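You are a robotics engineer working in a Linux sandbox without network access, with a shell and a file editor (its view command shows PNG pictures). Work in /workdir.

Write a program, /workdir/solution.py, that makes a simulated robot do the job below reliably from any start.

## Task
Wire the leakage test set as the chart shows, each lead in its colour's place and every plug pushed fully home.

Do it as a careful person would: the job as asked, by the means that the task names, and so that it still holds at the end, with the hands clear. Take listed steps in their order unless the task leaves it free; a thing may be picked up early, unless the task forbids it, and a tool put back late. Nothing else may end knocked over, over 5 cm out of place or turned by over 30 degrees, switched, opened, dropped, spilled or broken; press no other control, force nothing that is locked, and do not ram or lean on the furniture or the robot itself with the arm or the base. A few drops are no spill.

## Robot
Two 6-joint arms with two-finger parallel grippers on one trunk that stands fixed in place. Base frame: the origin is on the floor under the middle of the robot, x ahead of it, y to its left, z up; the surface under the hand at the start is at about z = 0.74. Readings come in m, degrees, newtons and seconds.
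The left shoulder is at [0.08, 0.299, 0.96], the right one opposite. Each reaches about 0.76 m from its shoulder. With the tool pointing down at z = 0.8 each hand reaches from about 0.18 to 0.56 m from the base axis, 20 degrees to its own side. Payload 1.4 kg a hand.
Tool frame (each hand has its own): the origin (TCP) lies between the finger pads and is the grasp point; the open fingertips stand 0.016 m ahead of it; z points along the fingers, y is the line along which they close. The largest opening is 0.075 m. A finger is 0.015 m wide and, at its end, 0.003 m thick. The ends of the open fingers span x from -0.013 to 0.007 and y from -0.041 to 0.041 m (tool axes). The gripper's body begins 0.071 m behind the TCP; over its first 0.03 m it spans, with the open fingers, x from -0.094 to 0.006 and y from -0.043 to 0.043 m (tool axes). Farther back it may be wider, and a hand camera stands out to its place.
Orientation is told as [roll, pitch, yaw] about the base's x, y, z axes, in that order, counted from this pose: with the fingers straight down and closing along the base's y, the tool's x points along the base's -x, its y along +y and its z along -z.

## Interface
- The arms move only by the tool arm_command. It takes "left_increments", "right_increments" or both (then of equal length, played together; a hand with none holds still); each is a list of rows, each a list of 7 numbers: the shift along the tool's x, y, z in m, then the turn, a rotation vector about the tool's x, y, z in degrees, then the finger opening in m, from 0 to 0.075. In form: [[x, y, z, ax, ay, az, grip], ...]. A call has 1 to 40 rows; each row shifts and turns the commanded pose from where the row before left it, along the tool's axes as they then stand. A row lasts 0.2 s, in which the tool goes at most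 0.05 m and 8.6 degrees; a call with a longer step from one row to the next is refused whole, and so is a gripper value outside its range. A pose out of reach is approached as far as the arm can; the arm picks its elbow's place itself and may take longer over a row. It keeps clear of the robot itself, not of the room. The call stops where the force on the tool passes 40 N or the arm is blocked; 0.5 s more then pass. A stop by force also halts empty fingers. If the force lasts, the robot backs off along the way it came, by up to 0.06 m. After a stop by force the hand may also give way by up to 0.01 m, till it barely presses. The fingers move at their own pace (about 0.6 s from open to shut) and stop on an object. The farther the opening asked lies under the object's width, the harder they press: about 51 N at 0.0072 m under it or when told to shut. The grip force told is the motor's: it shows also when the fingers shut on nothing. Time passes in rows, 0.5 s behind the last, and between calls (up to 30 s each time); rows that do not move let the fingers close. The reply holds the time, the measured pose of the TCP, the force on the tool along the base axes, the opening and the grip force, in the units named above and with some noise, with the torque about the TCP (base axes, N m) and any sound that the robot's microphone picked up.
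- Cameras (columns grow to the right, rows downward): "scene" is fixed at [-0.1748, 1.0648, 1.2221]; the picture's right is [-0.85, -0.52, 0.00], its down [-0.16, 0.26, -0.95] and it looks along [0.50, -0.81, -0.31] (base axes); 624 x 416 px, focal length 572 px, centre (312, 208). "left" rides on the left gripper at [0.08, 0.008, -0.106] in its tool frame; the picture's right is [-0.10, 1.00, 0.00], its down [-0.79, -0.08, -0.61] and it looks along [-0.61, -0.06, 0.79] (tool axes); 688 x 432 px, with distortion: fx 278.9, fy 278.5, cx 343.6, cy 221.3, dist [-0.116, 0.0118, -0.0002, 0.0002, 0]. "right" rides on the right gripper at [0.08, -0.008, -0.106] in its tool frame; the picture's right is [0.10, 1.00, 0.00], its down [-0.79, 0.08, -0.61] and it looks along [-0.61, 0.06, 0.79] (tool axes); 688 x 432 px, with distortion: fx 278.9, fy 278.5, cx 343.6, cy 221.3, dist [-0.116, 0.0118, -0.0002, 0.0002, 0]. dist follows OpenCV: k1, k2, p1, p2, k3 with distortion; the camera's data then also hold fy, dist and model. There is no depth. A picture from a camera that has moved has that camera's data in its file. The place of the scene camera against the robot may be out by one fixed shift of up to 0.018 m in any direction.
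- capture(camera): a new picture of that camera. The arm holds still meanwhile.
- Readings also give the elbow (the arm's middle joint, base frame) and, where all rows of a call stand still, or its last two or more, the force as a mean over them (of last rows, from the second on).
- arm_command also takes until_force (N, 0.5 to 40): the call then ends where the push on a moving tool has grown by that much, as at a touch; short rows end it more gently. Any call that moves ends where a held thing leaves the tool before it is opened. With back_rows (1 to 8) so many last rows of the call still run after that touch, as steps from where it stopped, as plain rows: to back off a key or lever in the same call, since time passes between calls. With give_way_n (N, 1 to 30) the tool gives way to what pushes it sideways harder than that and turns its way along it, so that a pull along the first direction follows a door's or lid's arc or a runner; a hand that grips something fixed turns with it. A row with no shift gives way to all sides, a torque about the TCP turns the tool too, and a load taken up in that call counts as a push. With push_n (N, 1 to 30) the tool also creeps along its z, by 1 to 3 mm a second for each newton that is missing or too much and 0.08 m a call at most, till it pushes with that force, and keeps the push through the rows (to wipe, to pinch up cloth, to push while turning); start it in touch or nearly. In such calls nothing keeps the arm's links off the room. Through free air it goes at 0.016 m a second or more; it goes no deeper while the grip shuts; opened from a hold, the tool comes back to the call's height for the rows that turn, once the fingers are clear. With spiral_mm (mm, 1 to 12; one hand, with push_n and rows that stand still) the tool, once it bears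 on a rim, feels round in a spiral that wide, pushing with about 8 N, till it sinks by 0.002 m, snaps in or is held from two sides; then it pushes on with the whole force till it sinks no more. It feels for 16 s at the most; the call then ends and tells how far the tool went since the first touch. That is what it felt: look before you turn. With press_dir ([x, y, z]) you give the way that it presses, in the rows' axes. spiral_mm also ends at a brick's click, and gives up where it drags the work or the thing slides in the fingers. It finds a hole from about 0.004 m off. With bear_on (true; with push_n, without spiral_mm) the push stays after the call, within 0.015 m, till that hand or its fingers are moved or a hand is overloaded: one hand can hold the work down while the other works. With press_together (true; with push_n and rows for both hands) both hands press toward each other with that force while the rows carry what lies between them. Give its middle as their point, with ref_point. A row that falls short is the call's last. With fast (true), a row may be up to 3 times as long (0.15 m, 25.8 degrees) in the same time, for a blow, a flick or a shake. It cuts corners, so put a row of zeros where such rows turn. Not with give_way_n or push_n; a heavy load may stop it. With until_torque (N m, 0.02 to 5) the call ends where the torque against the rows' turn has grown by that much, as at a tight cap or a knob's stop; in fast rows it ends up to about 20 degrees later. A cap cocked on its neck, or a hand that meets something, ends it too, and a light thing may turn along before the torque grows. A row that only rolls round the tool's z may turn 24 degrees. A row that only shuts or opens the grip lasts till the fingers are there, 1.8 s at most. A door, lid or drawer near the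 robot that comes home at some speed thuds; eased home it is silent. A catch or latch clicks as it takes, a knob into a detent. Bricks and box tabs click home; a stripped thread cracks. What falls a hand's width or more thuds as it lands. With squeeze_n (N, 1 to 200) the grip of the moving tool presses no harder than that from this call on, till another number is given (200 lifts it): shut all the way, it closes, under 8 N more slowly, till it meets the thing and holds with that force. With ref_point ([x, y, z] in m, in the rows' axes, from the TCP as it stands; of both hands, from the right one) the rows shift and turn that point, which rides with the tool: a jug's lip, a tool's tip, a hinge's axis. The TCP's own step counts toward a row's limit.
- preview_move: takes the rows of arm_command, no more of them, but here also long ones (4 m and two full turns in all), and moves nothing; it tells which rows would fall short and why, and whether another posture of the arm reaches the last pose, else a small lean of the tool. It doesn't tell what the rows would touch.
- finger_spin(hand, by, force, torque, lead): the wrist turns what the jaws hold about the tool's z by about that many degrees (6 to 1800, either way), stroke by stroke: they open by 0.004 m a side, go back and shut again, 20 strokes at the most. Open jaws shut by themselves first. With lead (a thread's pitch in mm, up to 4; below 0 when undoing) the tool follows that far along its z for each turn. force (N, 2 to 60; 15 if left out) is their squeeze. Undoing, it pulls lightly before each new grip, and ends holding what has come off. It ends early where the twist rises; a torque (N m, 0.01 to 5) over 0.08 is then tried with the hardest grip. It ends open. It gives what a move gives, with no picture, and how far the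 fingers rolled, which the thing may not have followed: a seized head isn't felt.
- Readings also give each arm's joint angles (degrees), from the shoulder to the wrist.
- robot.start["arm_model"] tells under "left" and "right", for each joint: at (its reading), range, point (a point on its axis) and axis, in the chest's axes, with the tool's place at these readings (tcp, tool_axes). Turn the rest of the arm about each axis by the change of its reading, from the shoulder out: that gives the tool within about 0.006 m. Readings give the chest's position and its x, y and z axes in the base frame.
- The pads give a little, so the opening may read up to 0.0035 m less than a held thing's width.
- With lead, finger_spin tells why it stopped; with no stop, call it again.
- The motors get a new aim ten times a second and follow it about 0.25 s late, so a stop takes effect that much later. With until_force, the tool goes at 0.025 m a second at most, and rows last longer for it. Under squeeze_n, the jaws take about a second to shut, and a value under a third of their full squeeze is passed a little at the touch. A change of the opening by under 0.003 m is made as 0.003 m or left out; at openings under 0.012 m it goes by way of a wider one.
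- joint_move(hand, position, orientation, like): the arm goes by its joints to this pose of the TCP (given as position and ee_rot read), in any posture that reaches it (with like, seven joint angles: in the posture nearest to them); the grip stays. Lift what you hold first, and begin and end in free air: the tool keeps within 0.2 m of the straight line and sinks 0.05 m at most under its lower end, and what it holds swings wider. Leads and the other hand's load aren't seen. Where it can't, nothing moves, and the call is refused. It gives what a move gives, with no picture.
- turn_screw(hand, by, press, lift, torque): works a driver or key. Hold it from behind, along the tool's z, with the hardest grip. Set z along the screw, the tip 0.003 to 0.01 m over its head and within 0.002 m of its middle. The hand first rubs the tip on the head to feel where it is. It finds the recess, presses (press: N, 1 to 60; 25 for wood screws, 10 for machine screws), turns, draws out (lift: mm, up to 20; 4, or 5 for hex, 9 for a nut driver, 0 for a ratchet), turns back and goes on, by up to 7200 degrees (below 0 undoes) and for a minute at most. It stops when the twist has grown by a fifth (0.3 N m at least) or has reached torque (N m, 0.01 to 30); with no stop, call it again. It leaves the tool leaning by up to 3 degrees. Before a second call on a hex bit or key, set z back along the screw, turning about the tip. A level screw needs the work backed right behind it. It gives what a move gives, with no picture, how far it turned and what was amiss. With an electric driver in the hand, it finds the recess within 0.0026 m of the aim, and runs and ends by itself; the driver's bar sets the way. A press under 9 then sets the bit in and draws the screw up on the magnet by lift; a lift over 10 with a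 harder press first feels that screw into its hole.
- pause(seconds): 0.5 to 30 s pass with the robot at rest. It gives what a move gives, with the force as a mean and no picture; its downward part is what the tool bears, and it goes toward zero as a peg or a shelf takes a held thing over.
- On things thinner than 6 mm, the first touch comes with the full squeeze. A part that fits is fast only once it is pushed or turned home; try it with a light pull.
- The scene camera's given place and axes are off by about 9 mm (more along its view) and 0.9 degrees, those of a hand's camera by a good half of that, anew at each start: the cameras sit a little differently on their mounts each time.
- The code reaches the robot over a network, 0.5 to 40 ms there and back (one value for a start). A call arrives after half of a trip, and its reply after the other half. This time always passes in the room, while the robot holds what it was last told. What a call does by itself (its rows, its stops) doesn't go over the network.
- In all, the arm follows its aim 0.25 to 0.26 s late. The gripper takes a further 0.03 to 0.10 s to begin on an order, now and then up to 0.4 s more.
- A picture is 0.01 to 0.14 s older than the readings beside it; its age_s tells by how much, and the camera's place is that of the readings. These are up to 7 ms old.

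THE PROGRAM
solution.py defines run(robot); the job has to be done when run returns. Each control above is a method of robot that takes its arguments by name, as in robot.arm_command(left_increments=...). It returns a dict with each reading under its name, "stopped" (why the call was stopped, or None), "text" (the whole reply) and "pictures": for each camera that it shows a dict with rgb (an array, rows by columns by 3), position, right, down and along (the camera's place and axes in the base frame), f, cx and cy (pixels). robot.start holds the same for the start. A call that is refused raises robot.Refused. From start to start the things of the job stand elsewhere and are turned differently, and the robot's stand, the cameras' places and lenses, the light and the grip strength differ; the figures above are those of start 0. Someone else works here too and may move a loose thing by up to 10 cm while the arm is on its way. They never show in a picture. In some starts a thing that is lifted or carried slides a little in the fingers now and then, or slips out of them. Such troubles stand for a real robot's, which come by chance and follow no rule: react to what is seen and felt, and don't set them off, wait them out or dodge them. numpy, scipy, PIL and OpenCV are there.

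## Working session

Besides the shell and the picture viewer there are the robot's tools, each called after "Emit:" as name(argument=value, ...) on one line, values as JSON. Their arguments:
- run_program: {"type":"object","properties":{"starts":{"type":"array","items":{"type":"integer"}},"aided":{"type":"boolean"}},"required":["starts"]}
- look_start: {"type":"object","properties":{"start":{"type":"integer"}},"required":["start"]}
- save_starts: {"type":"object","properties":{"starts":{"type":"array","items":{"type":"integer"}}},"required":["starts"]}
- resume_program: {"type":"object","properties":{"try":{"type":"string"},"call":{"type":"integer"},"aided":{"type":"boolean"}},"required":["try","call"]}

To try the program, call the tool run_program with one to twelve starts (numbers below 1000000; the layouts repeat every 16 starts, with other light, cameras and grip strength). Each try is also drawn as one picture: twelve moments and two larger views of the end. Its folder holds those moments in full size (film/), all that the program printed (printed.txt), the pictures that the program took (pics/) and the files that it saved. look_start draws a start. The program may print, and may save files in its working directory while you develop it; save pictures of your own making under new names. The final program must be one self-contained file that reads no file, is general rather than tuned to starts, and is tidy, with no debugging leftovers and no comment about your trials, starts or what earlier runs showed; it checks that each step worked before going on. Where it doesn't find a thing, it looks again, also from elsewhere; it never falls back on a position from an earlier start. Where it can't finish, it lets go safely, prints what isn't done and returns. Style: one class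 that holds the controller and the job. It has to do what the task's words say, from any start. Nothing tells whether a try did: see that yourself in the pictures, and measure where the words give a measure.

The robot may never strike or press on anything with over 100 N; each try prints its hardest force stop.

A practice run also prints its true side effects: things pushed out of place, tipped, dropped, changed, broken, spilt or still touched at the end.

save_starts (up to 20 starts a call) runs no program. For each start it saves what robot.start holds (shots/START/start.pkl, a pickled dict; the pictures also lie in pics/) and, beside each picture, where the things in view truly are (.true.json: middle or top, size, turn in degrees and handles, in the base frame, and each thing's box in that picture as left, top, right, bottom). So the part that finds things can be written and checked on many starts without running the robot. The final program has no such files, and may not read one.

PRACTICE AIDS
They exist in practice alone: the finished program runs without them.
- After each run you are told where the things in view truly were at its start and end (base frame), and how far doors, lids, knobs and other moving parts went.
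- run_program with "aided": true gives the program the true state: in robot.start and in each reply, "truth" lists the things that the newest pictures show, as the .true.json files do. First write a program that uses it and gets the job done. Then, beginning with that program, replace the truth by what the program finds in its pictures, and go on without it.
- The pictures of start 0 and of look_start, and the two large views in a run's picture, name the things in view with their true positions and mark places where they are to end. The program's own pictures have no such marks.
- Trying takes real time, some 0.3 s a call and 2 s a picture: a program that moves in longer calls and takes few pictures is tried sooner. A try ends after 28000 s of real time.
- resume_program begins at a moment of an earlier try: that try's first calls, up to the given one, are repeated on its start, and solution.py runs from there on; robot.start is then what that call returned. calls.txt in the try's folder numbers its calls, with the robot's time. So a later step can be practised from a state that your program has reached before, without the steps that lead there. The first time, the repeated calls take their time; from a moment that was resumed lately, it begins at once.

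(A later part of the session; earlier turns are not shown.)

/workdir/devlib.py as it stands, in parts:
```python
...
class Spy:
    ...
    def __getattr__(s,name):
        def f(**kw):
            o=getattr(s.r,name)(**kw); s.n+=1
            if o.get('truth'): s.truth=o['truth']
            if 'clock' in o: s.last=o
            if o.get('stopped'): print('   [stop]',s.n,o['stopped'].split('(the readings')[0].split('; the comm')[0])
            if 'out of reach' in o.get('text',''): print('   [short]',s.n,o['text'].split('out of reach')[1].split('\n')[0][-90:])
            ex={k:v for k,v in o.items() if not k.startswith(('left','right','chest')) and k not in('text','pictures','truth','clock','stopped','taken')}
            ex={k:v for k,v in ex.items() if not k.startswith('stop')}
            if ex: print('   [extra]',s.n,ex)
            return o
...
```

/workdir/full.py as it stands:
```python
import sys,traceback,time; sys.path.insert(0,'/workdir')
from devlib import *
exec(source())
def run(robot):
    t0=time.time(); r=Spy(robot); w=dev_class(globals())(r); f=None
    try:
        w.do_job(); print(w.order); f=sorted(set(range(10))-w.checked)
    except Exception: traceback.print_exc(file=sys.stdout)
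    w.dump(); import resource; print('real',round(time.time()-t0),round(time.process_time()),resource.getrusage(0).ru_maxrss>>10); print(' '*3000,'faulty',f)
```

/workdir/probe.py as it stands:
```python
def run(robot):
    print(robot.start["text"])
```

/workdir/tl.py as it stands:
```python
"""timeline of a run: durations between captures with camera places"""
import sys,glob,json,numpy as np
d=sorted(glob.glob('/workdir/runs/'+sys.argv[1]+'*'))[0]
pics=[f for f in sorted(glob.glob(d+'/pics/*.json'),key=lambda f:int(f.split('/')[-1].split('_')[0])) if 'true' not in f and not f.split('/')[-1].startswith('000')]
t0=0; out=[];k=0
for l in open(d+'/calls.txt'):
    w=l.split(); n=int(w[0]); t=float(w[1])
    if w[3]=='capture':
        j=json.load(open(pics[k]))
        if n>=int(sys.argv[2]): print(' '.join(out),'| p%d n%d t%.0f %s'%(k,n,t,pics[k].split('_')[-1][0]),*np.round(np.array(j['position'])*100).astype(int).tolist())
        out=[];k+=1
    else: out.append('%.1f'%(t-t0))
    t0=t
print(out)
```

```bash
cd /workdir; grep -h "\[stop\]" runs/*/printed.txt | grep -v "grown" | cut -c1-260 | tail -70
```

```text
   [stop] 281 stopped in row 5 (left hand): the force on the tool changed by as much as was asked
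   [stop] 289 stopped in row 1 (left hand): the force on the tool passed its limit at 47 N 
   [stop] 279 stopped in row 4 (left hand): the force on the tool changed by as much as was asked
   [stop] 77 stopped in row 1 (left hand): the force on the tool passed its limit at 40 N 
   [stop] 494 stopped in row 5 (left hand): the force on the tool changed by as much as was asked
   [stop] 468 stopped in row 13 (right hand): the force on the tool changed by as much as was asked
   [stop] 477 stopped in row 2 (right hand): the force on the tool passed its limit at 40 N 
   [stop] 385 stopped in row 1 (right hand): the force on the tool passed its limit at 40 N 
   [stop] 571 stopped in row 5 (left hand): the force on the tool changed by as much as was asked
   [stop] 576 stopped in row 5 (left hand): the force on the tool changed by as much as was asked
   [stop] 579 stopped in row 5 (left hand): the force on the tool changed by as much as was asked
   [stop] 583 stopped in row 5 (left hand): the force on the tool changed by as much as was asked
   [stop] 220 stopped in row 5 (left hand): the force on the tool changed by as much as was asked
   [stop] 460 stopped in row 4 (left hand): the force on the tool changed by as much as was asked
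   [stop] 463 stopped in row 4 (left hand): the force on the tool changed by as much as was asked
   [stop] 466 stopped in row 4 (left hand): the force on the tool changed by as much as was asked
   [stop] 470 stopped in row 5 (left hand): the force on the tool changed by as much as was asked
   [stop] 490 stopped in row 4 (left hand): the force on the tool changed by as much as was asked
   [stop] 494 stopped in row 4 (left hand): the force on the tool changed by as much as was asked
   [stop] 497 stopped in row 5 (left hand): the force on the tool changed by as much as was asked
   [stop] 501 stopped in row 4 (left hand): the force on the tool changed by as much as was asked
   [stop] 525 stopped in row 4 (left hand): the force on the tool changed by as much as was asked
   [stop] 512 stopped in row 5 (left hand): the force on the tool changed by as much as was asked
   [stop] 516 stopped in row 5 (left hand): the force on the tool changed by as much as was asked
   [stop] 519 stopped in row 5 (left hand): the force on the tool changed by as much as was asked
   [stop] 523 stopped in row 5 (left hand): the force on the tool changed by as much as was asked
   [stop] 541 stopped in row 5 (left hand): the force on the tool changed by as much as was asked
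   [stop] 544 stopped in row 5 (left hand): the force on the tool changed by as much as was asked
   [stop] 547 stopped in row 5 (left hand): the force on the tool changed by as much as was asked
   [stop] 550 stopped in row 5 (left hand): the force on the tool changed by as much as was asked
   [stop] 68 stopped in row 6 (left hand): the force on the tool changed by as much as was asked
   [stop] 558 stopped in row 5 (left hand): the force on the tool changed by as much as was asked
   [stop] 511 stopped in row 6 (left hand): the force on the tool changed by as much as was asked
   [stop] 286 stopped in row 5 (right hand): the force on the tool changed by as much as was asked
   [stop] 223 stopped in row 5 (left hand): the force on the tool changed by as much as was asked
   [stop] 227 stopped in row 5 (left hand): the force on the tool changed by as much as was asked
   [stop] 231 stopped in row 5 (left hand): the force on the tool changed by as much as was asked
   [stop] 235 stopped in row 5 (left hand): the force on the tool changed by as much as was asked
   [stop] 448 stopped in row 4 (left hand): the force on the tool changed by as much as was asked
   [stop] 451 stopped in row 4 (left hand): the force on the tool changed by as much as was asked
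   [stop] 455 stopped in row 4 (left hand): the force on the tool changed by as much as was asked
   [stop] 458 stopped in row 4 (left hand): the force on the tool changed by as much as was asked
   [stop] 477 stopped in row 4 (left hand): the force on the tool changed by as much as was asked
   [stop] 480 stopped in row 4 (left hand): the force on the tool changed by as much as was asked
   [stop] 483 stopped in row 4 (left hand): the force on the tool changed by as much as was asked
   [stop] 487 stopped in row 4 (left hand): the force on the tool changed by as much as was asked
   [stop] 509 stopped in row 4 (left hand): the force on the tool changed by as much as was asked
   [stop] 575 stopped in row 4 (left hand): the force on the tool changed by as much as was asked
   [stop] 461 stopped in row 5 (left hand): the force on the tool changed by as much as was asked
   [stop] 468 stopped in row 2 (left hand): the held thing left the tool
   [stop] 290 stopped in row 5 (right hand): the force on the tool changed by as much as was asked
   [stop] 252 stopped in row 5 (left hand): the force on the tool changed by as much as was asked
   [stop] 256 stopped in row 5 (left hand): the force on the tool changed by as much as was asked
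   [stop] 259 stopped in row 5 (left hand): the force on the tool changed by as much as was asked
   [stop] 263 stopped in row 5 (left hand): the force on the tool changed by as much as was asked
   [stop] 291 stopped in row 5 (right hand): the force on the tool changed by as much as was asked
   [stop] 746 stopped in row 5 (right hand): the force on the tool changed by as much as was asked
   [stop] 750 stopped in row 5 (right hand): the force on the tool changed by as much as was asked
   [stop] 754 stopped in row 5 (right hand): the force on the tool changed by as much as was asked
   [stop] 758 stopped in row 5 (right hand): the force on the tool changed by as much as was asked
   [stop] 779 stopped in row 5 (right hand): the force on the tool changed by as much as was asked
   [stop] 783 stopped in row 5 (right hand): the force on the tool changed by as much as was asked
   [stop] 787 stopped in row 5 (right hand): the force on the tool changed by as much as was asked
   [stop] 791 stopped in row 5 (right hand): the force on the tool changed by as much as was asked
   [stop] 132 stopped in row 12 (left hand): the force on the tool changed by as much as was asked
   [stop] 133 stopped in row 2 (left hand): the force on the tool changed by as much as was asked
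   [stop] 850 stopped in row 27 (left hand): the force on the tool changed by as much as was asked
   [stop] 246 stopped in row 1 (left hand): the force on the tool passed its limit at 40 N 
   [stop] 248 stopped in row 1 (left hand): the force on the tool passed its limit at 50 N 
   [stop] 480 stopped in row 19 (left hand): the force on the tool changed by as much as was asked
```

```bash
cd /workdir; export OMP_NUM_THREADS=1; python3 tl.py 043_start514 0 | head -28; python3 - <<'E'
s=open('devlib.py').read()
s=s.replace("""            if 'out of reach' in o.get('text','')""","""            if 'passed its limit' in str(o.get('stopped')): print('   [LIMIT]',s.n,name,{k:(len(v) if isinstance(v,list) else v) for k,v in kw.items()},o['text'].replace('\\n',' ; '))
            if 'out of reach' in o.get('text','')""")
open('devlib.py','w').write(s)
E
cp full.py solution.py
```

```text
2.1 1.0 2.7 | p0 n4 t6 r 17 -6 103
2.0 | p1 n6 t8 r 24 6 98
2.3 | p2 n8 t10 r 23 10 100
2.1 | p3 n10 t12 r 22 4 93
2.8 | p4 n12 t15 r 26 -14 91
2.1 | p5 n14 t17 r 22 -11 94
2.4 | p6 n16 t20 r 28 0 91
2.2 | p7 n18 t22 r 16 3 92
4.4 1.0 2.7 | p8 n22 t30 l 17 6 103
2.0 | p9 n24 t32 l 26 8 98
2.1 | p10 n26 t34 l 27 -4 91
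2.5 | p11 n28 t36 l 25 5 99
2.1 | p12 n30 t39 l 24 11 93
2.8 | p13 n32 t41 l 30 29 91
2.4 | p14 n34 t44 l 24 25 93
2.4 | p15 n36 t46 l 30 14 90
2.2 | p16 n38 t48 l 17 11 91
3.9 | p17 n40 t52 l 31 11 100
2.8 | p18 n42 t55 l 35 16 102
4.0 | p19 n44 t59 l 21 18 100
1.8 | p20 n46 t61 l 28 25 100
10.6 | p21 n48 t72 l 21 -8 101
1.8 | p22 n50 t73 l 28 -1 100
11.0 | p23 n52 t84 l 21 16 100
1.8 | p24 n54 t86 l 28 23 100
3.1 | p25 n56 t89 l 23 24 101
1.8 | p26 n58 t91 l 30 31 100
5.8 | p27 n60 t97 l 32 14 90
```

Emit:
run_program(starts=[514,532,527,498], aided=true)

```text
start 514: the program ran to its end; ended at 1026 s after 659 calls; force stops 0; side effects: none; picture: runs/045_start514/film.png
truly, at the start (base frame, m): blue test lead middle [0.301, 0.216, 0.744]; blue banana plug middle [0.392, 0.296, 0.747], turned -58.0 degrees; blue banana plug middle [0.415, 0.256, 0.747], turned -59.0 degrees; black test lead middle [0.325, 0.231, 0.743]; black banana plug middle [0.439, 0.193, 0.747], turned -119.0 degrees; black banana plug middle [0.417, 0.153, 0.747], turned -120.0 degrees; green test lead middle [0.295, 0.106, 0.743]; green banana plug middle [0.415, 0.094, 0.747], turned -107.0 degrees; green banana plug middle [0.402, 0.05, 0.747], turned -107.0 degrees; red test lead middle [0.298, -0.024, 0.743]; red banana plug middle [0.417, -0.009, 0.747], turned -94.0 degrees; red banana plug middle [0.414, -0.055, 0.747], turned -94.0 degrees; yellow test lead middle [0.29, -0.142, 0.743]; yellow banana plug middle [0.395, -0.098, 0.747], turned -68.0 degrees; yellow banana plug middle [0.412, -0.14, 0.747], turned -68.0 degrees; dial panel middle [0.33, -0.438, 0.768], turned -90.0 degrees
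truly, at the end (base frame, m): blue test lead middle [0.394, -0.006, 0.773]; blue banana plug middle [0.482, 0.048, 0.78], turned -90.0 degrees; blue banana plug middle [0.482, -0.128, 0.78], turned -81.0 degrees; black test lead middle [0.395, 0.147, 0.766]; black banana plug middle [0.482, 0.283, 0.78], turned -89.0 degrees; black banana plug middle [0.482, 0.088, 0.78], turned -90.0 degrees; green test lead middle [0.367, -0.024, 0.758]; green banana plug middle [0.482, 0.008, 0.78], turned -90.0 degrees; green banana plug middle [0.482, -0.048, 0.78], turned -90.0 degrees; red test lead middle [0.367, 0.207, 0.76]; red banana plug middle [0.482, 0.243, 0.78], turned -90.0 degrees; red banana plug middle [0.482, 0.183, 0.78], turned -90.0 degrees; yellow test lead middle [0.383, 0.015, 0.765]; yellow banana plug middle [0.482, 0.143, 0.78], turned -90.0 degrees; yellow banana plug middle [0.482, -0.088, 0.78], turned -90.0 degrees; dial panel middle [0.33, -0.438, 0.768], turned -90.0 degrees
                                                                                                                                                                                                                                                                                                                                                                                                                                                                                                                                                                                                                                                                                                                                                                                                                                                                                                                                                                                                                                                                                                                                                                                                                                                                                                                                                                                                                                         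                                                                                                                                                                                                                                                                                                                                                                                                                                                                                                                                                                                                                                                                                                                                                                                                                                                                                                                                                                                                                                                                                                                                                 faulty []

start 532: the program ran to its end; ended at 1081 s after 714 calls; force stops 0; side effects: none; picture: runs/045_start532/film.png
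truly, at the start (base frame, m): blue test lead middle [0.33, 0.189, 0.743]; blue banana plug middle [0.418, 0.27, 0.747], turned -58.0 degrees; blue banana plug middle [0.442, 0.23, 0.747], turned -58.0 degrees; black test lead middle [0.285, 0.097, 0.744]; black banana plug middle [0.391, 0.147, 0.747], turned -71.0 degrees; black banana plug middle [0.406, 0.106, 0.747], turned -84.0 degrees; green test lead middle [0.297, 0.074, 0.744]; green banana plug middle [0.42, 0.049, 0.747], turned -112.0 degrees; green banana plug middle [0.39, 0.009, 0.747], turned -108.0 degrees; red test lead middle [0.327, -0.027, 0.743]; red banana plug middle [0.445, -0.043, 0.747], turned -109.0 degrees; red banana plug middle [0.431, -0.087, 0.747], turned -109.0 degrees; yellow test lead middle [0.307, -0.122, 0.743]; yellow banana plug middle [0.421, -0.16, 0.747], turned -119.0 degrees; yellow banana plug middle [0.399, -0.2, 0.747], turned -119.0 degrees; green pointer knob middle [0.31, -0.26, 0.749], turned -75.0 degrees
truly, at the end (base frame, m): blue test lead middle [0.394, -0.09, 0.769]; blue banana plug middle [0.482, -0.178, 0.78], turned -90.0 degrees; blue banana plug middle [0.482, -0.002, 0.78], turned -90.0 degrees; black test lead middle [0.378, 0.123, 0.756]; black banana plug middle [0.482, 0.233, 0.78], turned -90.0 degrees; black banana plug middle [0.482, 0.038, 0.78], turned -90.0 degrees; green test lead middle [0.368, -0.061, 0.757]; green banana plug middle [0.482, -0.042, 0.78], turned -90.0 degrees; green banana plug middle [0.482, -0.098, 0.78], turned -90.0 degrees; red test lead middle [0.367, 0.159, 0.759]; red banana plug middle [0.482, 0.193, 0.78], turned -90.0 degrees; red banana plug middle [0.482, 0.133, 0.78], turned -90.0 degrees;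 yellow test lead middle [0.38, -0.021, 0.762]; yellow banana plug middle [0.482, 0.093, 0.78], turned -90.0 degrees; yellow banana plug middle [0.482, -0.138, 0.78], turned -90.0 degrees; dial panel middle [0.33, -0.488, 0.768], turned -90.0 degrees
                                                                                                                                                                                                                                                                                                                                                                                                                                                                                                                                                                                                                                                                                                                                                                                                                                                                                                                                                                                                                                                                                                                                                                                                                                                                                                                                                                                                                                                                                                                                                                                                                                                                                                                                                                                                                                                                                                                                                                                                                                                                                                                                                                                                                                     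                                                                                                                                                                                                                                                                                                                                                     faulty []

start 527: the program ran to its end; ended at 1181 s after 808 calls; force stops 0; side effects: none; picture: runs/045_start527/film.png
truly, at the start (base frame, m): blue test lead middle [0.287, 0.076, 0.743]; blue banana plug middle [0.391, 0.136, 0.747], turned -71.0 degrees; blue banana plug middle [0.406, 0.092, 0.747], turned -71.0 degrees; black test lead middle [0.376, 0.112, 0.744]; black banana plug middle [0.496, 0.129, 0.747], turned -96.0 degrees; black banana plug middle [0.491, 0.083, 0.747], turned -96.0 degrees; green test lead middle [0.354, 0.003, 0.743]; green banana plug middle [0.471, 0.032, 0.747], turned -87.0 degrees; green banana plug middle [0.473, -0.014, 0.747], turned -87.0 degrees; red test lead middle [0.357, -0.091, 0.743]; red banana plug middle [0.475, -0.113, 0.747], turned -112.0 degrees; red banana plug middle [0.458, -0.156, 0.747], turned -112.0 degrees; yellow test lead middle [0.339, -0.267, 0.743]; yellow banana plug middle [0.459, -0.264, 0.747], turned -100.0 degrees; yellow banana plug middle [0.451, -0.31, 0.747], turned -100.0 degrees; green pointer knob middle [0.36, -0.36, 0.749], turned -75.0 degrees
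truly, at the end (base frame, m): blue test lead middle [0.443, -0.188, 0.771]; blue banana plug middle [0.533, -0.278, 0.78], turned -109.0 degrees; blue banana plug middle [0.532, -0.102, 0.78], turned -90.0 degrees; black test lead middle [0.425, 0.035, 0.757]; black banana plug middle [0.532, 0.133, 0.78], turned -90.0 degrees; black banana plug middle [0.532, -0.062, 0.78], turned -90.0 degrees; green test lead middle [0.422, -0.164, 0.759]; green banana plug middle [0.532, -0.142, 0.78], turned -65.0 degrees; green banana plug middle [0.533, -0.198, 0.78], turned -90.0 degrees; red test lead middle [0.417, 0.067, 0.76]; red banana plug middle [0.532, 0.093, 0.78], turned -90.0 degrees; red banana plug middle [0.532, 0.033, 0.78], turned -90.0 degrees; yellow test lead middle [0.431, -0.121, 0.758]; yellow banana plug middle [0.532, -0.007, 0.78], turned -90.0 degrees; yellow banana plug middle [0.533, -0.238, 0.78], turned -90.0 degrees; yellow switch deck middle [0.357, -0.419, 0.767], turned -110.0 degrees
                                                                                                                                                                                                                                                                                                                                                                                                                                                                                                                                                                                                                                                                                                                                                                                                                                                                                                                                                                                                                                                                                                                                                                                                                                                                                                                                                                                                                         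                                                                                                                                                                                                                                                                                                                                                                                                                                                                                                                                                                                                                                                                                                                                                                                                                                                                                                                                                                                                                                                                                                                                                                 faulty []

start 498: the program ran to its end; ended at 1024 s after 665 calls; force stops 0; side effects: none; picture: runs/045_start498/film.png
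truly, at the start (base frame, m): blue test lead middle [0.301, 0.216, 0.744]; blue banana plug middle [0.392, 0.296, 0.747], turned -58.0 degrees; blue banana plug middle [0.415, 0.256, 0.747], turned -58.0 degrees; black test lead middle [0.325, 0.231, 0.743]; black banana plug middle [0.439, 0.194, 0.747], turned -119.0 degrees; black banana plug middle [0.417, 0.153, 0.747], turned -120.0 degrees; green test lead middle [0.295, 0.106, 0.743]; green banana plug middle [0.415, 0.095, 0.747], turned -107.0 degrees; green banana plug middle [0.402, 0.051, 0.747], turned -107.0 degrees; red test lead middle [0.298, -0.024, 0.743]; red banana plug middle [0.417, -0.009, 0.747], turned -94.0 degrees; red banana plug middle [0.414, -0.055, 0.747], turned -94.0 degrees; yellow test lead middle [0.29, -0.142, 0.743]; yellow banana plug middle [0.395, -0.097, 0.747], turned -68.0 degrees; yellow banana plug middle [0.412, -0.14, 0.747], turned -68.0 degrees; dial panel middle [0.33, -0.438, 0.768], turned -90.0 degrees
truly, at the end (base frame, m): blue test lead middle [0.4, 0.003, 0.774]; blue banana plug middle [0.482, 0.048, 0.78], turned -90.0 degrees; blue banana plug middle [0.482, -0.127, 0.78], turned -73.0 degrees; black test lead middle [0.388, 0.16, 0.765]; black banana plug middle [0.482, 0.283, 0.78], turned -90.0 degrees; black banana plug middle [0.482, 0.088, 0.78], turned -90.0 degrees; green test lead middle [0.367, -0.024, 0.759]; green banana plug middle [0.482, 0.008, 0.78], turned -90.0 degrees; green banana plug middle [0.482, -0.048, 0.78], turned -90.0 degrees; red test lead middle [0.39, 0.158, 0.772]; red banana plug middle [0.482, 0.243, 0.78], turned -89.0 degrees; red banana plug middle [0.482, 0.183, 0.78], turned -90.0 degrees; yellow test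 lead middle [0.381, 0.019, 0.764]; yellow banana plug middle [0.482, 0.143, 0.78], turned -90.0 degrees; yellow banana plug middle [0.482, -0.088, 0.78], turned -90.0 degrees; dial panel middle [0.33, -0.438, 0.768], turned -90.0 degrees
                                                                                                                                                                                                                                                                                                                                                                                                                                                                                                                                                                                                                                                                                                                                                                                                                                                                                                                                                                                                                                                                                                                                                                                                                                                                                                                                                                                                                                                                                                                                                                                                                                                                                                                                                                                                                                                                                                                                                                                                                                                                                                                                                                                                                                                 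                                                                                                                                                                                                                                                                                                                                         faulty []
```

```bash
cd /workdir; cp final.py solution.py; python3 tl.py 043_start514 0 > /tmp/a.txt; python3 tl.py 045_start514 0 > /tmp/b.txt; python3 - <<'E'
a=open('/tmp/a.txt').read().split('\n'); b=open('/tmp/b.txt').read().split('\n')
for i,(x,y) in enumerate(zip(a,b)):
    u=[float(t) for t in x.split('|')[0].split()] if '|' in x else []; v=[float(t) for t in y.split('|')[0].split()] if '|' in y else []
    if len(u)!=len(v) or any(abs(p-q)>.25 for p,q in zip(u,v)): print('A',x);print('B',y)
    if i>150: break
E
grep "\[stop\]" runs/045_start514/printed.txt
```

```text
A 2.2 | p7 n18 t22 r 16 3 92
B 1.9 | p7 n18 t21 r 16 3 92
A 3.9 | p17 n40 t52 l 31 11 100
B 3.6 | p17 n40 t51 l 31 11 100
A 10.6 | p21 n48 t72 l 21 -8 101
B 10.3 | p21 n48 t70 l 21 -8 101
A 5.8 | p27 n60 t97 l 32 14 90
B 5.0 | p27 n60 t94 l 31 14 90
A 1.5 1.7 1.1 1.6 1.1 | p29 n68 t106 l 29 19 81
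B 1.4 1.8 1.1 1.5 1.0 1.1 | p29 n69 t104 l 29 19 81
A 7.1 | p32 n78 t123 l 24 4 100
B 6.8 | p32 n79 t121 l 24 5 100
A 1.4 1.8 0.9 0.9 1.2 1.5 0.9 1.2 | p41 n112 t168 l 32 27 81
B 1.4 1.8 0.9 1.1 1.6 1.1 | p41 n111 t165 l 32 27 82
A 1.0 | p45 n122 t180 l 32 29 85
B 1.0 0.9 0.9 | p45 n123 t179 l 32 29 85
A 1.4 1.5 1.5 1.6 1.5 1.5 1.6 1.5 1.3 1.4 2.9 1.1 1.2 1.5 1.8 | p46 n138 t204 l 33 29 91
B 1.4 1.5 1.5 1.5 1.4 1.5 1.6 2.3 1.1 1.2 1.5 1.4 | p46 n136 t197 l 33 29 91
A 2.5 | p47 n140 t206 l 24 13 100
B 2.9 | p47 n138 t200 l 24 13 100
A 1.4 1.7 1.0 0.9 0.9 1.2 1.5 0.9 1.2 | p51 n156 t226 l 30 23 81
B 1.4 1.7 1.2 1.7 1.1 | p51 n150 t216 l 30 23 81
A 1.2 1.0 0.9 0.9 | p54 n165 t239 l 32 9 85
B 1.2 1.0 | p54 n157 t227 l 32 9 85
A 1.1 0.9 0.9 0.9 | p55 n170 t242 l 32 9 85
B 1.4 1.6 1.5 1.5 1.6 1.5 1.5 2.4 1.1 1.1 1.6 1.3 | p55 n170 t245 l 33 9 91
A 1.4 1.5 1.5 1.6 1.5 1.6 1.3 2.3 1.1 1.2 1.5 1.4 | p56 n183 t260 l 33 9 91
B 2.7 | p56 n172 t248 l 33 29 91
A 2.6 | p58 n187 t266 l 33 9 91
B 2.2 | p58 n176 t253 l 21 19 100
A 2.2 | p59 n189 t268 l 21 19 100
B 1.7 | p59 n178 t254 l 28 25 100
A 1.7 | p60 n191 t270 l 28 25 101
B 5.7 | p60 n180 t260 l 23 -6 101
A 5.3 | p61 n193 t275 l 24 -6 101
B 1.8 | p61 n182 t262 l 31 1 101
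A 1.8 | p62 n195 t277 l 31 1 100
B 4.5 | p62 n184 t266 l 27 -5 90
A 4.1 | p63 n197 t281 l 27 -6 90
B 1.4 | p63 n186 t268 l 27 0 86
A 1.4 | p64 n199 t283 l 28 0 87
B 1.6 1.8 0.9 1.2 1.5 1.1 | p64 n193 t276 l 27 0 82
A 1.5 1.7 0.9 1.2 1.5 0.9 1.2 | p65 n207 t292 l 27 0 82
B 2.6 | p65 n195 t279 l 26 1 85
A 2.6 | p66 n209 t294 l 26 1 86
B 20.7 | p66 n197 t299 l 30 25 85
A 20.6 | p67 n211 t315 l 30 25 85
B 1.2 0.9 0.9 | p67 n201 t302 l 32 25 85
A 1.2 0.9 0.9 | p68 n215 t318 l 32 25 85
B 1.0 0.9 | p68 n204 t304 l 32 25 85
A 1.3 1.6 1.5 1.5 1.6 1.5 1.5 1.4 2.5 1.3 1.2 1.5 1.4 | p69 n229 t338 l 33 25 91
B 1.0 1.0 0.9 0.9 | p69 n209 t308 l 32 25 85
A 3.2 | p70 n231 t341 l 24 -8 101
B 1.4 1.5 1.5 1.6 1.3 1.3 1.3 1.6 2.3 1.1 1.2 1.5 1.4 | p70 n223 t327 l 33 25 91
A 1.7 | p71 n233 t343 l 31 -1 100
B 3.2 | p71 n225 t331 l 24 -8 101
A 6.0 | p72 n235 t349 l 33 5 90
B 1.8 | p72 n227 t332 l 31 -2 100
A 1.6 | p73 n237 t350 l 38 7 87
B 6.5 | p73 n229 t339 l 32 5 90
A 1.4 1.8 1.1 1.5 1.0 1.1 | p74 n244 t358 l 38 7 82
B 1.6 | p74 n231 t340 l 38 7 87
A 2.6 | p75 n246 t361 l 37 8 86
B 1.4 1.8 0.9 1.2 1.5 0.9 1.2 | p75 n239 t349 l 38 7 82
A 18.5 | p76 n248 t380 l 31 19 85
B 2.6 | p76 n241 t352 l 37 8 85
A 1.2 0.9 0.9 1.0 | p77 n253 t384 l 32 19 85
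B 18.7 | p77 n243 t371 l 31 19 85
A 1.4 1.6 1.5 1.5 1.3 1.4 1.5 1.3 1.4 2.3 1.1 1.2 1.5 1.6 | p79 n270 t405 l 33 19 91
B 1.1 0.9 0.9 1.0 0.9 0.9 1.0 0.9 0.9 | p79 n255 t380 l 32 19 85
A 1.9 | p80 n272 t407 l 33 27 91
B 1.0 0.9 | p80 n258 t382 l 32 19 85
A 1.9 | p81 n274 t409 l 33 19 91
B 1.0 | p81 n260 t384 l 32 19 85
A 2.1 | p82 n276 t411 l 33 9 91
B 1.4 1.5 1.5 1.6 1.3 1.3 1.5 1.4 2.5 1.1 1.2 1.5 1.4 | p82 n274 t403 l 33 19 91
A 2.9 | p83 n278 t414 l 21 -5 100
B 1.9 | p83 n276 t405 l 33 27 91
A 4.1 | p85 n282 t420 l 21 4 100
B 2.0 | p85 n280 t409 l 33 9 91
A 1.8 | p86 n284 t422 l 28 12 100
B 2.5 | p86 n282 t411 l 21 -5 100
A 4.1 | p87 n286 t426 l 25 4 90
B 1.9 | p87 n284 t413 l 28 2 100
A 1.3 | p88 n288 t427 l 27 9 87
B 4.5 | p88 n286 t418 l 21 5 100
A 1.4 1.5 1.2 1.5 1.1 | p89 n294 t434 l 27 10 82
B 1.8 | p89 n288 t419 l 28 12 100
A 2.7 | p90 n296 t437 l 26 10 86
B 4.2 | p90 n290 t424 l 25 4 90
A 16.7 | p91 n298 t453 l 30 -4 85
B 1.4 | p91 n292 t425 l 27 10 87
A 1.2 0.9 1.0 | p92 n302 t456 l 32 -4 85
B 1.4 1.9 1.0 1.1 1.5 1.0 1.1 | p92 n300 t434 l 27 10 82
A 1.4 1.5 1.6 1.3 1.6 1.5 1.5 1.6 2.3 1.1 1.2 1.5 1.4 | p93 n316 t476 l 33 -4 91
B 2.6 | p93 n302 t437 l 26 10 86
A 2.4 | p94 n318 t478 l 20 7 100
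B 16.8 | p94 n304 t454 l 30 -4 85
A 1.8 | p95 n320 t480 l 27 14 100
B 1.2 1.0 | p95 n307 t456 l 32 -4 85
A 3.8 5.0 | p96 n323 t489 r 36 -6 90
B 1.4 1.5 1.6 1.5 1.4 1.5 1.5 2.4 1.1 1.1 1.6 1.3 | p96 n320 t474 l 33 -4 91
A 1.4 | p97 n325 t490 r 31 -3 87
B 2.5 | p97 n322 t476 l 20 7 100
A 1.4 1.7 1.0 1.1 1.5 1.6 0.9 0.9 1.2 | p98 n335 t502 r 31 -3 81
B 1.8 | p98 n324 t478 l 27 14 100
A 2.6 | p99 n337 t504 r 30 -4 85
B 4.1 4.9 | p99 n327 t487 r 38 -6 90
A 15.1 | p100 n339 t519 r 31 0 85
B 1.4 | p100 n329 t488 r 33 -4 87
A 1.2 1.0 0.9 1.0 | p101 n344 t523 r 32 0 85
B 1.8 2.0 0.9 1.5 1.0 1.1 1.5 1.0 1.3 | p101 n339 t500 r 33 -4 81
A 1.4 1.5 1.6 1.5 1.5 1.5 1.6 2.3 1.3 1.2 1.5 1.6 | p102 n357 t542 r 33 0 91
B 2.6 | p102 n341 t503 r 32 -5 85
A 1.6 | p103 n359 t544 r 33 -5 91
B 15.1 | p103 n343 t518 r 31 0 85
A 2.1 | p104 n361 t546 r 33 4 91
B 1.2 0.9 1.0 0.9 | p104 n348 t522 r 32 0 85
A 3.9 3.7 | p105 n364 t553 l 33 19 91
B 1.4 1.6 1.5 1.5 1.6 1.5 1.5 2.4 1.1 1.1 1.6 1.3 | p105 n361 t540 r 33 0 91
A 3.1 | p107 n368 t558 l 20 0 100
B 2.0 | p107 n365 t544 r 33 4 91
A 1.8 | p108 n370 t560 l 28 7 101
B 4.0 3.7 | p108 n368 t552 l 33 19 91
A 4.3 2.9 | p109 n373 t567 r 24 -16 101
B 1.9 | p109 n370 t554 l 33 27 91
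A 1.8 | p110 n375 t569 r 31 -10 101
B 2.9 | p110 n372 t557 l 20 0 100
A 4.7 5.0 | p111 n378 t579 l 24 -10 90
B 1.8 | p111 n374 t558 l 28 7 100
A 1.3 | p112 n380 t580 l 25 -15 87
B 4.4 2.9 | p112 n377 t566 r 24 -16 101
A 1.6 1.6 0.9 1.1 1.6 0.9 0.9 1.2 | p113 n389 t590 l 26 -15 82
B 1.8 | p113 n379 t568 r 31 -9 101
A 2.6 | p114 n391 t593 l 25 -15 86
B 4.5 5.0 | p114 n382 t577 l 23 -9 90
A 20.2 | p115 n393 t613 l 30 15 85
B 1.4 | p115 n384 t578 l 26 -15 87
A 1.2 1.0 | p116 n396 t615 l 32 15 85
B 1.5 1.5 1.0 1.1 1.5 0.9 1.2 | p116 n392 t587 l 26 -15 82
A 1.4 1.5 1.6 1.5 1.3 1.6 1.5 2.3 1.2 1.1 1.5 1.4 | p117 n409 t633 l 33 15 91
B 2.6 | p117 n394 t590 l 25 -15 86
A 3.1 2.5 | p118 n412 t638 r 24 -18 101
B 20.2 | p118 n396 t610 l 31 14 85
A 1.8 | p119 n414 t640 r 31 -11 101
B 1.2 0.9 | p119 n399 t612 l 32 15 85
A 5.9 | p120 n416 t646 r 29 -9 90
B 1.4 1.6 1.5 1.5 1.6 1.5 1.3 2.4 1.1 1.1 1.6 1.4 | p120 n412 t630 l 33 15 91
A 1.4 | p121 n418 t648 r 33 -5 87
B 3.0 2.5 | p121 n415 t636 r 24 -18 101
A 1.8 1.5 0.9 1.0 1.1 1.5 1.0 1.3 | p122 n427 t658 r 32 -4 82
B 1.7 | p122 n417 t638 r 31 -11 101
A 2.6 | p123 n429 t660 r 32 -4 85
B 5.7 | p123 n419 t643 r 29 -9 90
A 9.4 | p124 n431 t670 r 31 -9 85
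B 1.4 | p124 n421 t645 r 33 -5 87
A 1.2 0.9 | p125 n434 t672 r 32 -9 85
B 1.5 1.5 0.9 1.2 1.5 0.9 1.2 | p125 n429 t653 r 32 -4 82
A 1.5 1.5 1.5 1.6 1.3 1.5 1.6 1.3 1.3 2.6 1.1 1.1 1.6 1.3 | p126 n449 t693 r 33 -9 91
B 2.6 | p126 n431 t656 r 32 -3 85
A 1.4 | p127 n451 t694 r 33 -7 91
B 9.4 | p127 n433 t665 r 30 -10 85
A 2.1 | p128 n453 t696 r 33 4 91
B 1.4 0.9 | p128 n436 t668 r 32 -9 85
A 3.9 3.6 | p129 n456 t704 l 33 17 90
B 1.4 1.5 1.6 1.5 1.5 1.6 1.5 1.3 1.4 1.3 2.7 1.1 1.2 1.5 1.4 | p129 n452 t690 r 33 -9 91
A 2.1 | p130 n458 t706 l 33 27 91
B 1.5 | p130 n454 t692 r 33 -7 91
A 1.8 | p132 n462 t710 l 30 32 101
B 3.9 3.5 | p132 n459 t701 l 33 17 91
A 4.7 | p133 n464 t714 l 32 18 89
B 2.1 | p133 n461 t704 l 33 27 91
A 1.4 | p134 n466 t716 l 29 23 87
B 2.1 | p134 n463 t706 l 23 25 100
A 1.4 1.8 0.9 1.1 1.4 1.1 1.2 1.4 1.1 1.1 1.4 1.1 1.0 0.9 1.4 1.2 0.9 0.9 1.2 1.5 2.5 | p135 n488 t742 l 24 27 100
B 1.8 | p135 n465 t708 l 30 32 100
A 1.7 | p136 n490 t744 l 30 34 100
B 4.8 | p136 n467 t712 l 32 18 89
A 4.7 | p137 n492 t749 l 32 17 89
B 1.4 | p137 n469 t714 l 29 23 86
A 1.4 | p138 n494 t750 l 29 22 87
B 1.5 1.7 1.0 1.1 1.3 1.2 0.9 1.2 1.4 1.1 1.2 1.4 1.1 1.0 0.9 1.4 1.1 0.9 1.0 1.1 1.6 2.5 | p138 n492 t741 l 23 27 100
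A 1.4 2.1 1.0 1.5 0.9 1.2 1.4 1.1 1.1 1.4 1.1 1.0 1.1 1.4 1.2 0.9 0.9 1.5 1.1 0.9 1.0 0.9 1.1 1.6 2.5 | p139 n520 t782 l 24 26 100
B 1.8 | p139 n494 t743 l 30 34 100
A 1.8 | p140 n522 t783 l 30 34 100
B 4.6 | p140 n496 t748 l 33 17 90
A 5.0 | p141 n524 t788 l 16 -3 100
B 1.3 | p141 n498 t749 l 29 22 87
A 1.8 | p142 n526 t790 l 23 3 100
B 1.5 2.1 1.6 1.1 1.4 1.2 0.9 0.9 1.2 1.4 1.2 0.9 1.1 1.5 1.1 0.9 1.0 1.4 1.2 0.9 0.9 1.2 1.5 2.6 | p142 n523 t780 l 24 26 100
A 3.2 | p143 n528 t793 l 31 16 90
B 1.8 | p143 n525 t782 l 30 34 100
A 1.4 | p144 n530 t795 l 28 21 87
B 5.1 | p144 n527 t787 l 15 -3 100
A 1.4 2.0 0.9 1.1 1.2 1.3 1.1 1.1 1.6 0.9 1.1 1.6 2.5 1.1 1.2 1.5 2.1 | p145 n548 t818 l 22 23 100
B 1.8 | p145 n529 t788 l 23 3 101
A 1.8 | p146 n550 t820 l 29 31 100
B 3.2 | p146 n531 t792 l 32 15 89
A 4.9 | p147 n552 t825 l 29 20 90
B 1.3 | p147 n533 t793 l 28 20 86
A 1.3 | p148 n554 t827 l 26 24 87
B 1.5 1.7 1.0 1.1 1.1 1.6 0.9 1.1 1.6 3.5 1.2 1.1 1.5 2.2 | p148 n548 t814 l 23 28 100
A 1.4 1.9 0.9 1.2 1.1 1.5 1.0 1.1 | p149 n563 t837 l 26 24 82
B 1.8 | p149 n550 t816 l 30 35 100
A 2.6 | p150 n565 t839 l 25 24 86
B 4.9 | p150 n552 t821 l 30 22 90
A 21.9 | p151 n567 t861 l 31 5 85
B 1.4 | p151 n554 t822 l 26 25 86
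   [stop] 474 stopped in row 4 (left hand): the force on the tool changed by as much as was asked
   [stop] 478 stopped in row 5 (left hand): the force on the tool changed by as much as was asked
   [stop] 481 stopped in row 4 (left hand): the force on the tool changed by as much as was asked
   [stop] 485 stopped in row 4 (left hand): the force on the tool changed by as much as was asked
   [stop] 503 stopped in row 4 (left hand): the force on the tool changed by as much as was asked
   [stop] 508 stopped in row 5 (left hand): the force on the tool changed by as much as was asked
   [stop] 512 stopped in row 4 (left hand): the force on the tool changed by as much as was asked
   [stop] 516 stopped in row 5 (left hand): the force on the tool changed by as much as was asked
```

```bash
cd /workdir; ls -l --time-style=full-iso probe.py runs/044_start514/film.png runs/044_start514/solution.py; grep -H "passed its limit" runs/*/printed.txt | sed 's/stopped in//; s/the force on the tool passed its limit//' | cut -c1-150 | while read l; do f=${l%%:*}; n=$(echo "$l" | grep -o "\[stop\] [0-9]*" | cut -d' ' -f2); echo "$l"; [ -f ${f%/*}/trace.txt ] && grep -B1 -A1 "^$n " ${f%/*}/trace.txt; done; grep -h "extra.*stop" runs/*/printed.txt | cut -c1-250 | head -20
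```

```text
-rw-r--r-- 1 agent agent      47 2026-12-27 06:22:46.583518894 +0000 probe.py
-rw-r--r-- 1 agent agent 1641076 1970-01-01 00:00:00.000000000 +0000 runs/044_start514/film.png
-rw-r--r-- 1 agent agent      47 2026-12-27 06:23:39.422016437 +0000 runs/044_start514/solution.py
runs/005_start1/printed.txt:   [stop] 10  row 6 (left hand):  at 40 N (the readings are from after the stop); the commanded pose is now the measured o
runs/005_start1/printed.txt:   [extra] 10 {'stops so far': '1, the hardest at 40 N', ' row 6 (left hand)': ' at 40 N (the readings are from after the
runs/005_start1/printed.txt: row 6 (left hand):  at 40 N (the readings are from after the stop); the commanded pose is now the measured one
runs/009_start1/printed.txt:   [stop] 289  row 13 (left hand):  at 40 N (the readings are from after the stop); the commanded pose is now the measured
runs/009_start1/printed.txt:   [stop] 436  row 8 (left hand):  at 60 N (the readings are from after the stop); the commanded pose is now the measured
runs/009_start1/printed.txt:   [stop] 457  row 1 (left hand):  at 42 N (the readings are from after the stop); the commanded pose is now the measured
runs/009_start1/printed.txt:   [stop] 480  row 1 (left hand):  at 40 N (the readings are from after the stop); the commanded pose is now the measured
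runs/009_start1/printed.txt:   [stop] 503  row 1 (left hand):  at 40 N (the readings are from after the stop); the commanded pose is now the measured
runs/009_start1/printed.txt:   [stop] 699  row 2 (left hand):  at 57 N (the readings are from after the stop); the commanded pose is now the measured
runs/009_start1/printed.txt:   [stop] 713  row 2 (left hand):  at 53 N (the readings are from after the stop); the commanded pose is now the measured
runs/009_start1/printed.txt:   [stop] 728  row 2 (left hand):  at 50 N (the readings are from after the stop); the commanded pose is now the measured
runs/012_start1/printed.txt:   [stop] 64  row 2 (left hand):  at 45 N (the readings are from after the stop); the commanded pose is now the measured o
runs/012_start1/printed.txt:   [stop] 100  row 1 (left hand):  at 40 N (the readings are from after the stop); the commanded pose is now the measured
runs/012_start1/printed.txt:   [stop] 128  row 2 (left hand):  at 45 N (the readings are from after the stop); the commanded pose is now the measured
runs/012_start1/printed.txt:   [stop] 553  row 1 (left hand):  at 40 N (the readings are from after the stop); the commanded pose is now the measured
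runs/012_start1/printed.txt:   [stop] 693  row 2 (left hand):  at 48 N (the readings are from after the stop); the commanded pose is now the measured
runs/012_start1/printed.txt:   [stop] 761  row 2 (left hand):  at 40 N (the readings are from after the stop); the commanded pose is now the measured
runs/012_start1/printed.txt:   [stop] 1269  row 2 (left hand):  at 50 N (the readings are from after the stop); the commanded pose is now the measured
runs/012_start1/printed.txt:   [stop] 1330  row 1 (left hand):  at 41 N (the readings are from after the stop); the commanded pose is now the measured
runs/012_start1/printed.txt:   [stop] 1392  row 4 (left hand):  at 43 N (the readings are from after the stop); the commanded pose is now the measured
runs/012_start1/printed.txt:   [stop] 1393  row 2 (left hand):  at 41 N (the readings are from after the stop); the commanded pose is now the measured
runs/012_start1/printed.txt:   [stop] 1416  row 2 (left hand):  at 51 N (the readings are from after the stop); the commanded pose is now the measured
runs/012_start1/printed.txt:   [stop] 1445  row 2 (left hand):  at 42 N (the readings are from after the stop); the commanded pose is now the measured
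runs/014_start7/printed.txt:   [stop] 391  row 2 (left hand):  at 41 N
390 585.4 l move<settle<pick<advance 2 [-127.6   29.8    8.6] [-3 -4 36] g33.2 
391 586.4 l move<settle<pick<advance 2 [-123.8   28.1   14.8] [ 0 -3 17] g33.0 STOP
392 587.7 l set_grip<pick<advance<advance 2 [-118.9   29.    14.9] [-2 -2 15] g0.0 
runs/014_start8/printed.txt:   [stop] 414  row 5 (left hand):  at 49 N
413 581.2 l move<travel<lay_down<advance 29 [-105.2  123.9   74.2] [ 5  2 -7] g12.8 STOP
414 583.8 l move<settle<lay_down<advance 9 [-101.1  107.    65.4] [ 5 11 -6] g12.8 STOP
415 584.9 l set_grip<let_go<lay_down<advance 2 [-106.4   92.4   59.6] [0 1 0] g23.8 
runs/015_start21/printed.txt:   [stop] 460  row 1 (left hand):  at 40 N
459 719.4 l move<settle<pick<advance 2 [-42.8 -21.6   8.3] [-14   2  27] g27.8 
460 720.3 l set_grip<pick<advance<advance 2 [-48.3 -21.4   5.8] [0 0 4] g12.8 STOP
462 722.9 l move<shift<lift<advance 6 [-58.7 -19.   42.9] [ 0  0 -1] g12.8 
runs/015_start21/printed.txt:   [stop] 597  row 4 (left hand):  at 56 N
595 930.5 l move<shift<lift<advance 5 [-94.6 128.6  50.5] [ 0  0 -2] g12.7 
597 932.7 l move<travel<lay_down<advance 13 [-87.6 124.5  72.1] [ 4  1 -1] g12.6 STOP
598 935.9 l move<shift<lay_down<advance 7 [-85.7 123.5  13.7] [-2  1 10] g6.6 
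runs/017_start0/printed.txt:   [stop] 675  row 1 (right hand):  at 40 N
674 1049.5 r follow<move<settle<lay_down 2 [-200.  -208.7    6.1] [-3 -1 21] g12.7 
675 1050.4 r set_grip<let_go<lay_down<handle 2 [-200.5 -210.     3.2] [ 0 -1  3] g23.8 stopped in r
676 1052.3 r follow<move<shift<let_go 7 [-211.1 -211.8   61.4] [ 0  0 -1] g23.8 
runs/018_start16/printed.txt:   [stop] 468  row 27 (left hand):  at 40 N
466 759.8 l follow<move<shift<lift 6 [-168.9  219.3   67.2] [ 1  0 -1] g12.5 
468 780.3 l follow<move<carry<insert 37 [ -62.3 -161.4   92.6] [ 1  0 -1] g12.5 stopped in r
469 799.3 l follow<move<travel<lay_down 37 [-244.8  233.9   57.6] [1 0 1] g12.5 out of reach
runs/020_start32/printed.txt:   [stop] 289  row 1 (left hand):  at 47 N
288 450.6 l follow<move<settle<pick 2 [-141.9   37.7    9.8] [-10   3  30] g23.8 
289 451.5 l set_grip<pick<advance<plug_in 2 [-141.5   30.3   14.1] [-4  1 12] g3.8 stopped in r
290 452.6 l set_grip<let_go<pick<advance 2 [-141.7   36.9   13.9] [-4  4 16] g23.8 
runs/021_start28/printed.txt:   [stop] 77  row 1 (left hand):  at 40 N
76 115.7 l follow<move<settle<slide_to 2 [-132.2    8.4    6.3] [ 0  1 10] g12.6 
77 116.6 l set_grip<let_go<slide_to<clear_away 2 [-135.6   10.7    4.2] [-1  0  3] g23.8 stopped in r
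78 118.5 l follow<move<shift<let_go 7 [-146.1   10.7   62.7] [0 0 0] g23.8 
runs/021_start46/printed.txt:   [stop] 477  row 2 (right hand):  at 40 N
476 775.7 r follow<move<settle<slide_to 2 [-171.3    3.8    6.6] [-3  0 17] g12.9 
477 776.4 r set_grip<let_go<slide_to<lay_down 2 [-170.3    3.4    5.5] [-3 -1  0] g23.9 stopped in r
478 778.4 r follow<move<shift<let_go 7 [-176.8    3.4   60.9] [ 0  1 -1] g23.9 
runs/027_start14/printed.txt:   [stop] 385  row 1 (right hand):  at 40 N
384 601.1 r follow<move<settle<pick 2 [-124.7   14.1    7.3] [0 0 6] g24.0 
385 602.0 r set_grip<pick<advance<plug_in 2 [-122.9   13.3   11.2] [-3 -2  3] g12.8 stopped in r
   look 112 1.1
runs/041_start359/printed.txt:   [stop] 246  row 1 (left hand):  at 40 N
245 592.4 l follow<move<settle<pick 2 [-133.2   19.8    4.9] [ 2 -1  4] g24.1 
246 593.2 l set_grip<pick<advance<plug_in 2 [-131.    19.9    6.5] [0 1 2] g13.3 stopped in r
   look 92 1.2
runs/041_start359/printed.txt:   [stop] 248  row 1 (left hand):  at 50 N
   look 92 1.2
248 594.0 l follow<move<shift<lift 5 [-131.3   14.4   10.4] [ 0 -1  2] g10.4 stopped in r
249 595.1 l follow<move<shift<advance 2 [-131.    15.5    9.4] [1 0 0] g1.9 
   [extra] 10 {'stops so far': '1, the hardest at 40 N', 'stopped in row 6 (left hand)': 'the force on the tool passed its limit at 40 N (the readings are from after the stop); the commanded pose is now the measured one'}
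   [extra] 14 {'stops so far': 1, 'stopped in row 4 (left hand)': 'the arm was blocked; the commanded pose is now the measured one'}
   [extra] 15 {'stops so far': 1}
   [extra] 17 {'stops so far': 1}
```

```bash
cd /workdir; cat > probe.py <<'E'
def run(robot):
    print(robot.start["text"])
    print('--')
    print(robot.pause(seconds=0.5)["text"])
    print(robot.arm_command(left_increments=[[0,0,0,0,0,0,0.024]])["text"])
E
cp probe.py solution.py; grep -h "stops so far" runs/*/printed.txt | cut -c1-120 | sort | uniq -c | sort -rn | head
```

```text
      1 stops so far: 1, the hardest at 40 N
      1    [extra] 17 {'stops so far': 1}
      1    [extra] 15 {'stops so far': 1}
      1    [extra] 14 {'stops so far': 1, 'stopped in row 4 (left hand)': 'the arm was blocked; the commanded pose is now the me
      1    [extra] 10 {'stops so far': '1, the hardest at 40 N', 'stopped in row 6 (left hand)': 'the force on the tool passed i
```

Emit:
resume_program(try="043_start514", call=530)

```text
start 514: the program ran to its end; ended at 797 s after 2 calls; force stops 0; side effects: none; picture: runs/046_start514/film.png
truly, at the start (base frame, m): blue test lead middle [0.301, 0.216, 0.744]; blue banana plug middle [0.392, 0.296, 0.747], turned -58.0 degrees; blue banana plug middle [0.415, 0.256, 0.747], turned -59.0 degrees; black test lead middle [0.325, 0.231, 0.743]; black banana plug middle [0.439, 0.193, 0.747], turned -119.0 degrees; black banana plug middle [0.417, 0.153, 0.747], turned -120.0 degrees; green test lead middle [0.295, 0.106, 0.743]; green banana plug middle [0.415, 0.094, 0.747], turned -107.0 degrees; green banana plug middle [0.402, 0.05, 0.747], turned -107.0 degrees; red test lead middle [0.298, -0.024, 0.743]; red banana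 plug middle [0.417, -0.009, 0.747], turned -94.0 degrees; red banana plug middle [0.414, -0.055, 0.747], turned -94.0 degrees; yellow test lead middle [0.29, -0.142, 0.743]; yellow banana plug middle [0.395, -0.098, 0.747], turned -68.0 degrees; yellow banana plug middle [0.412, -0.14, 0.747], turned -68.0 degrees; dial panel middle [0.33, -0.438, 0.768], turned -90.0 degrees
truly, at the end (base frame, m): blue test lead middle [0.305, 0.235, 0.743]; blue banana plug middle [0.393, 0.299, 0.747], turned -66.0 degrees; blue banana plug middle [0.415, 0.295, 0.747], turned -54.0 degrees; black test lead middle [0.379, 0.194, 0.756]; black banana plug middle [0.482, 0.283, 0.78], turned -90.0 degrees; black banana plug middle [0.482, 0.088, 0.78], turned -90.0 degrees; green test lead middle [0.367, -0.024, 0.759]; green banana plug middle [0.482, 0.008, 0.78], turned -90.0 degrees; green banana plug middle [0.482, -0.048, 0.78], turned -90.0 degrees; red test lead middle [0.367, 0.216, 0.759]; red banana plug middle [0.482, 0.243, 0.78], turned -90.0 degrees; red banana plug middle [0.482, 0.183, 0.78], turned -90.0 degrees; yellow test lead middle [0.379, 0.032, 0.764]; yellow banana plug middle [0.482, 0.143, 0.78], turned -90.0 degrees; yellow banana plug middle [0.482, -0.088, 0.78], turned -90.0 degrees; dial panel middle [0.33, -0.438, 0.768], turned -90.0 degrees
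taken
--
clock: 795.8
left_position: [0.3799, 0.27, 0.8093]
left_ee_rot: [-1.8, -26.7, 36.0]
left_ft_force: [0.3, 0.3, 1.1]
left_mean force: [0.04, 0.0, 1.18]
left_wrist_torque: [-0.01, 0.0, 0.0]
left_finger_gap: 0.0235
left_grasp_force: 0.0
left_joint angles: [9.2, 13.1, 0.0, 133.2, 13.0, 107.2, 41.6]
left_elbow: [0.1389, 0.2869, 1.2169]
right_position: [0.2799, -0.4181, 0.9938]
right_ee_rot: [-0.2, -0.1, -0.8]
right_ft_force: [0.0, 0.0, 0.1]
right_mean force: [0.16, 0.17, 0.42]
right_wrist_torque: [-0.01, 0.01, 0.0]
right_finger_gap: 0.0239
right_grasp_force: 0.1
right_joint angles: [-24.1, 3.6, 0.0, 97.7, 78.5, 90.1, -23.3]
right_elbow: [0.0931, -0.3149, 1.2229]
chest position: [0.0001, -0.0, 0.96]
chest axes: [[1.0, 0.0, 0.0], [0.0, 1.0, 0.0], [0.0, 0.0, 1.0]]
clock: 796.6
left_position: [0.3799, 0.27, 0.8092]
left_ee_rot: [-1.8, -26.7, 36.0]
left_ft_force: [0.7, -0.1, 0.1]
left_mean force: [0.13, 0.01, 0.74]
left_wrist_torque: [0.02, 0.0, 0.05]
left_finger_gap: 0.0235
left_grasp_force: 0.1
left_joint angles: [9.2, 13.1, 0.0, 133.2, 13.0, 107.2, 41.6]
left_elbow: [0.1389, 0.2869, 1.2169]
right_position: [0.2799, -0.4181, 0.9938]
right_ee_rot: [-0.2, -0.1, -0.8]
right_ft_force: [-0.1, -0.1, -0.4]
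right_mean force: [-0.07, -0.25, 0.29]
right_wrist_torque: [-0.01, 0.0, 0.0]
right_finger_gap: 0.0239
right_grasp_force: 0.0
right_joint angles: [-24.1, 3.6, 0.0, 97.7, 78.5, 90.1, -23.3]
right_elbow: [0.0931, -0.3149, 1.2229]
left joints allow a turn about the tool's z of: [170.0, -70.0]
chest position: [0.0001, -0.0, 0.96]
chest axes: [[1.0, 0.0, 0.0], [0.0, 1.0, 0.0], [0.0, 0.0, 1.0]]
```

```bash
cd /workdir; cp final.py solution.py
```

```text
(no output)
```

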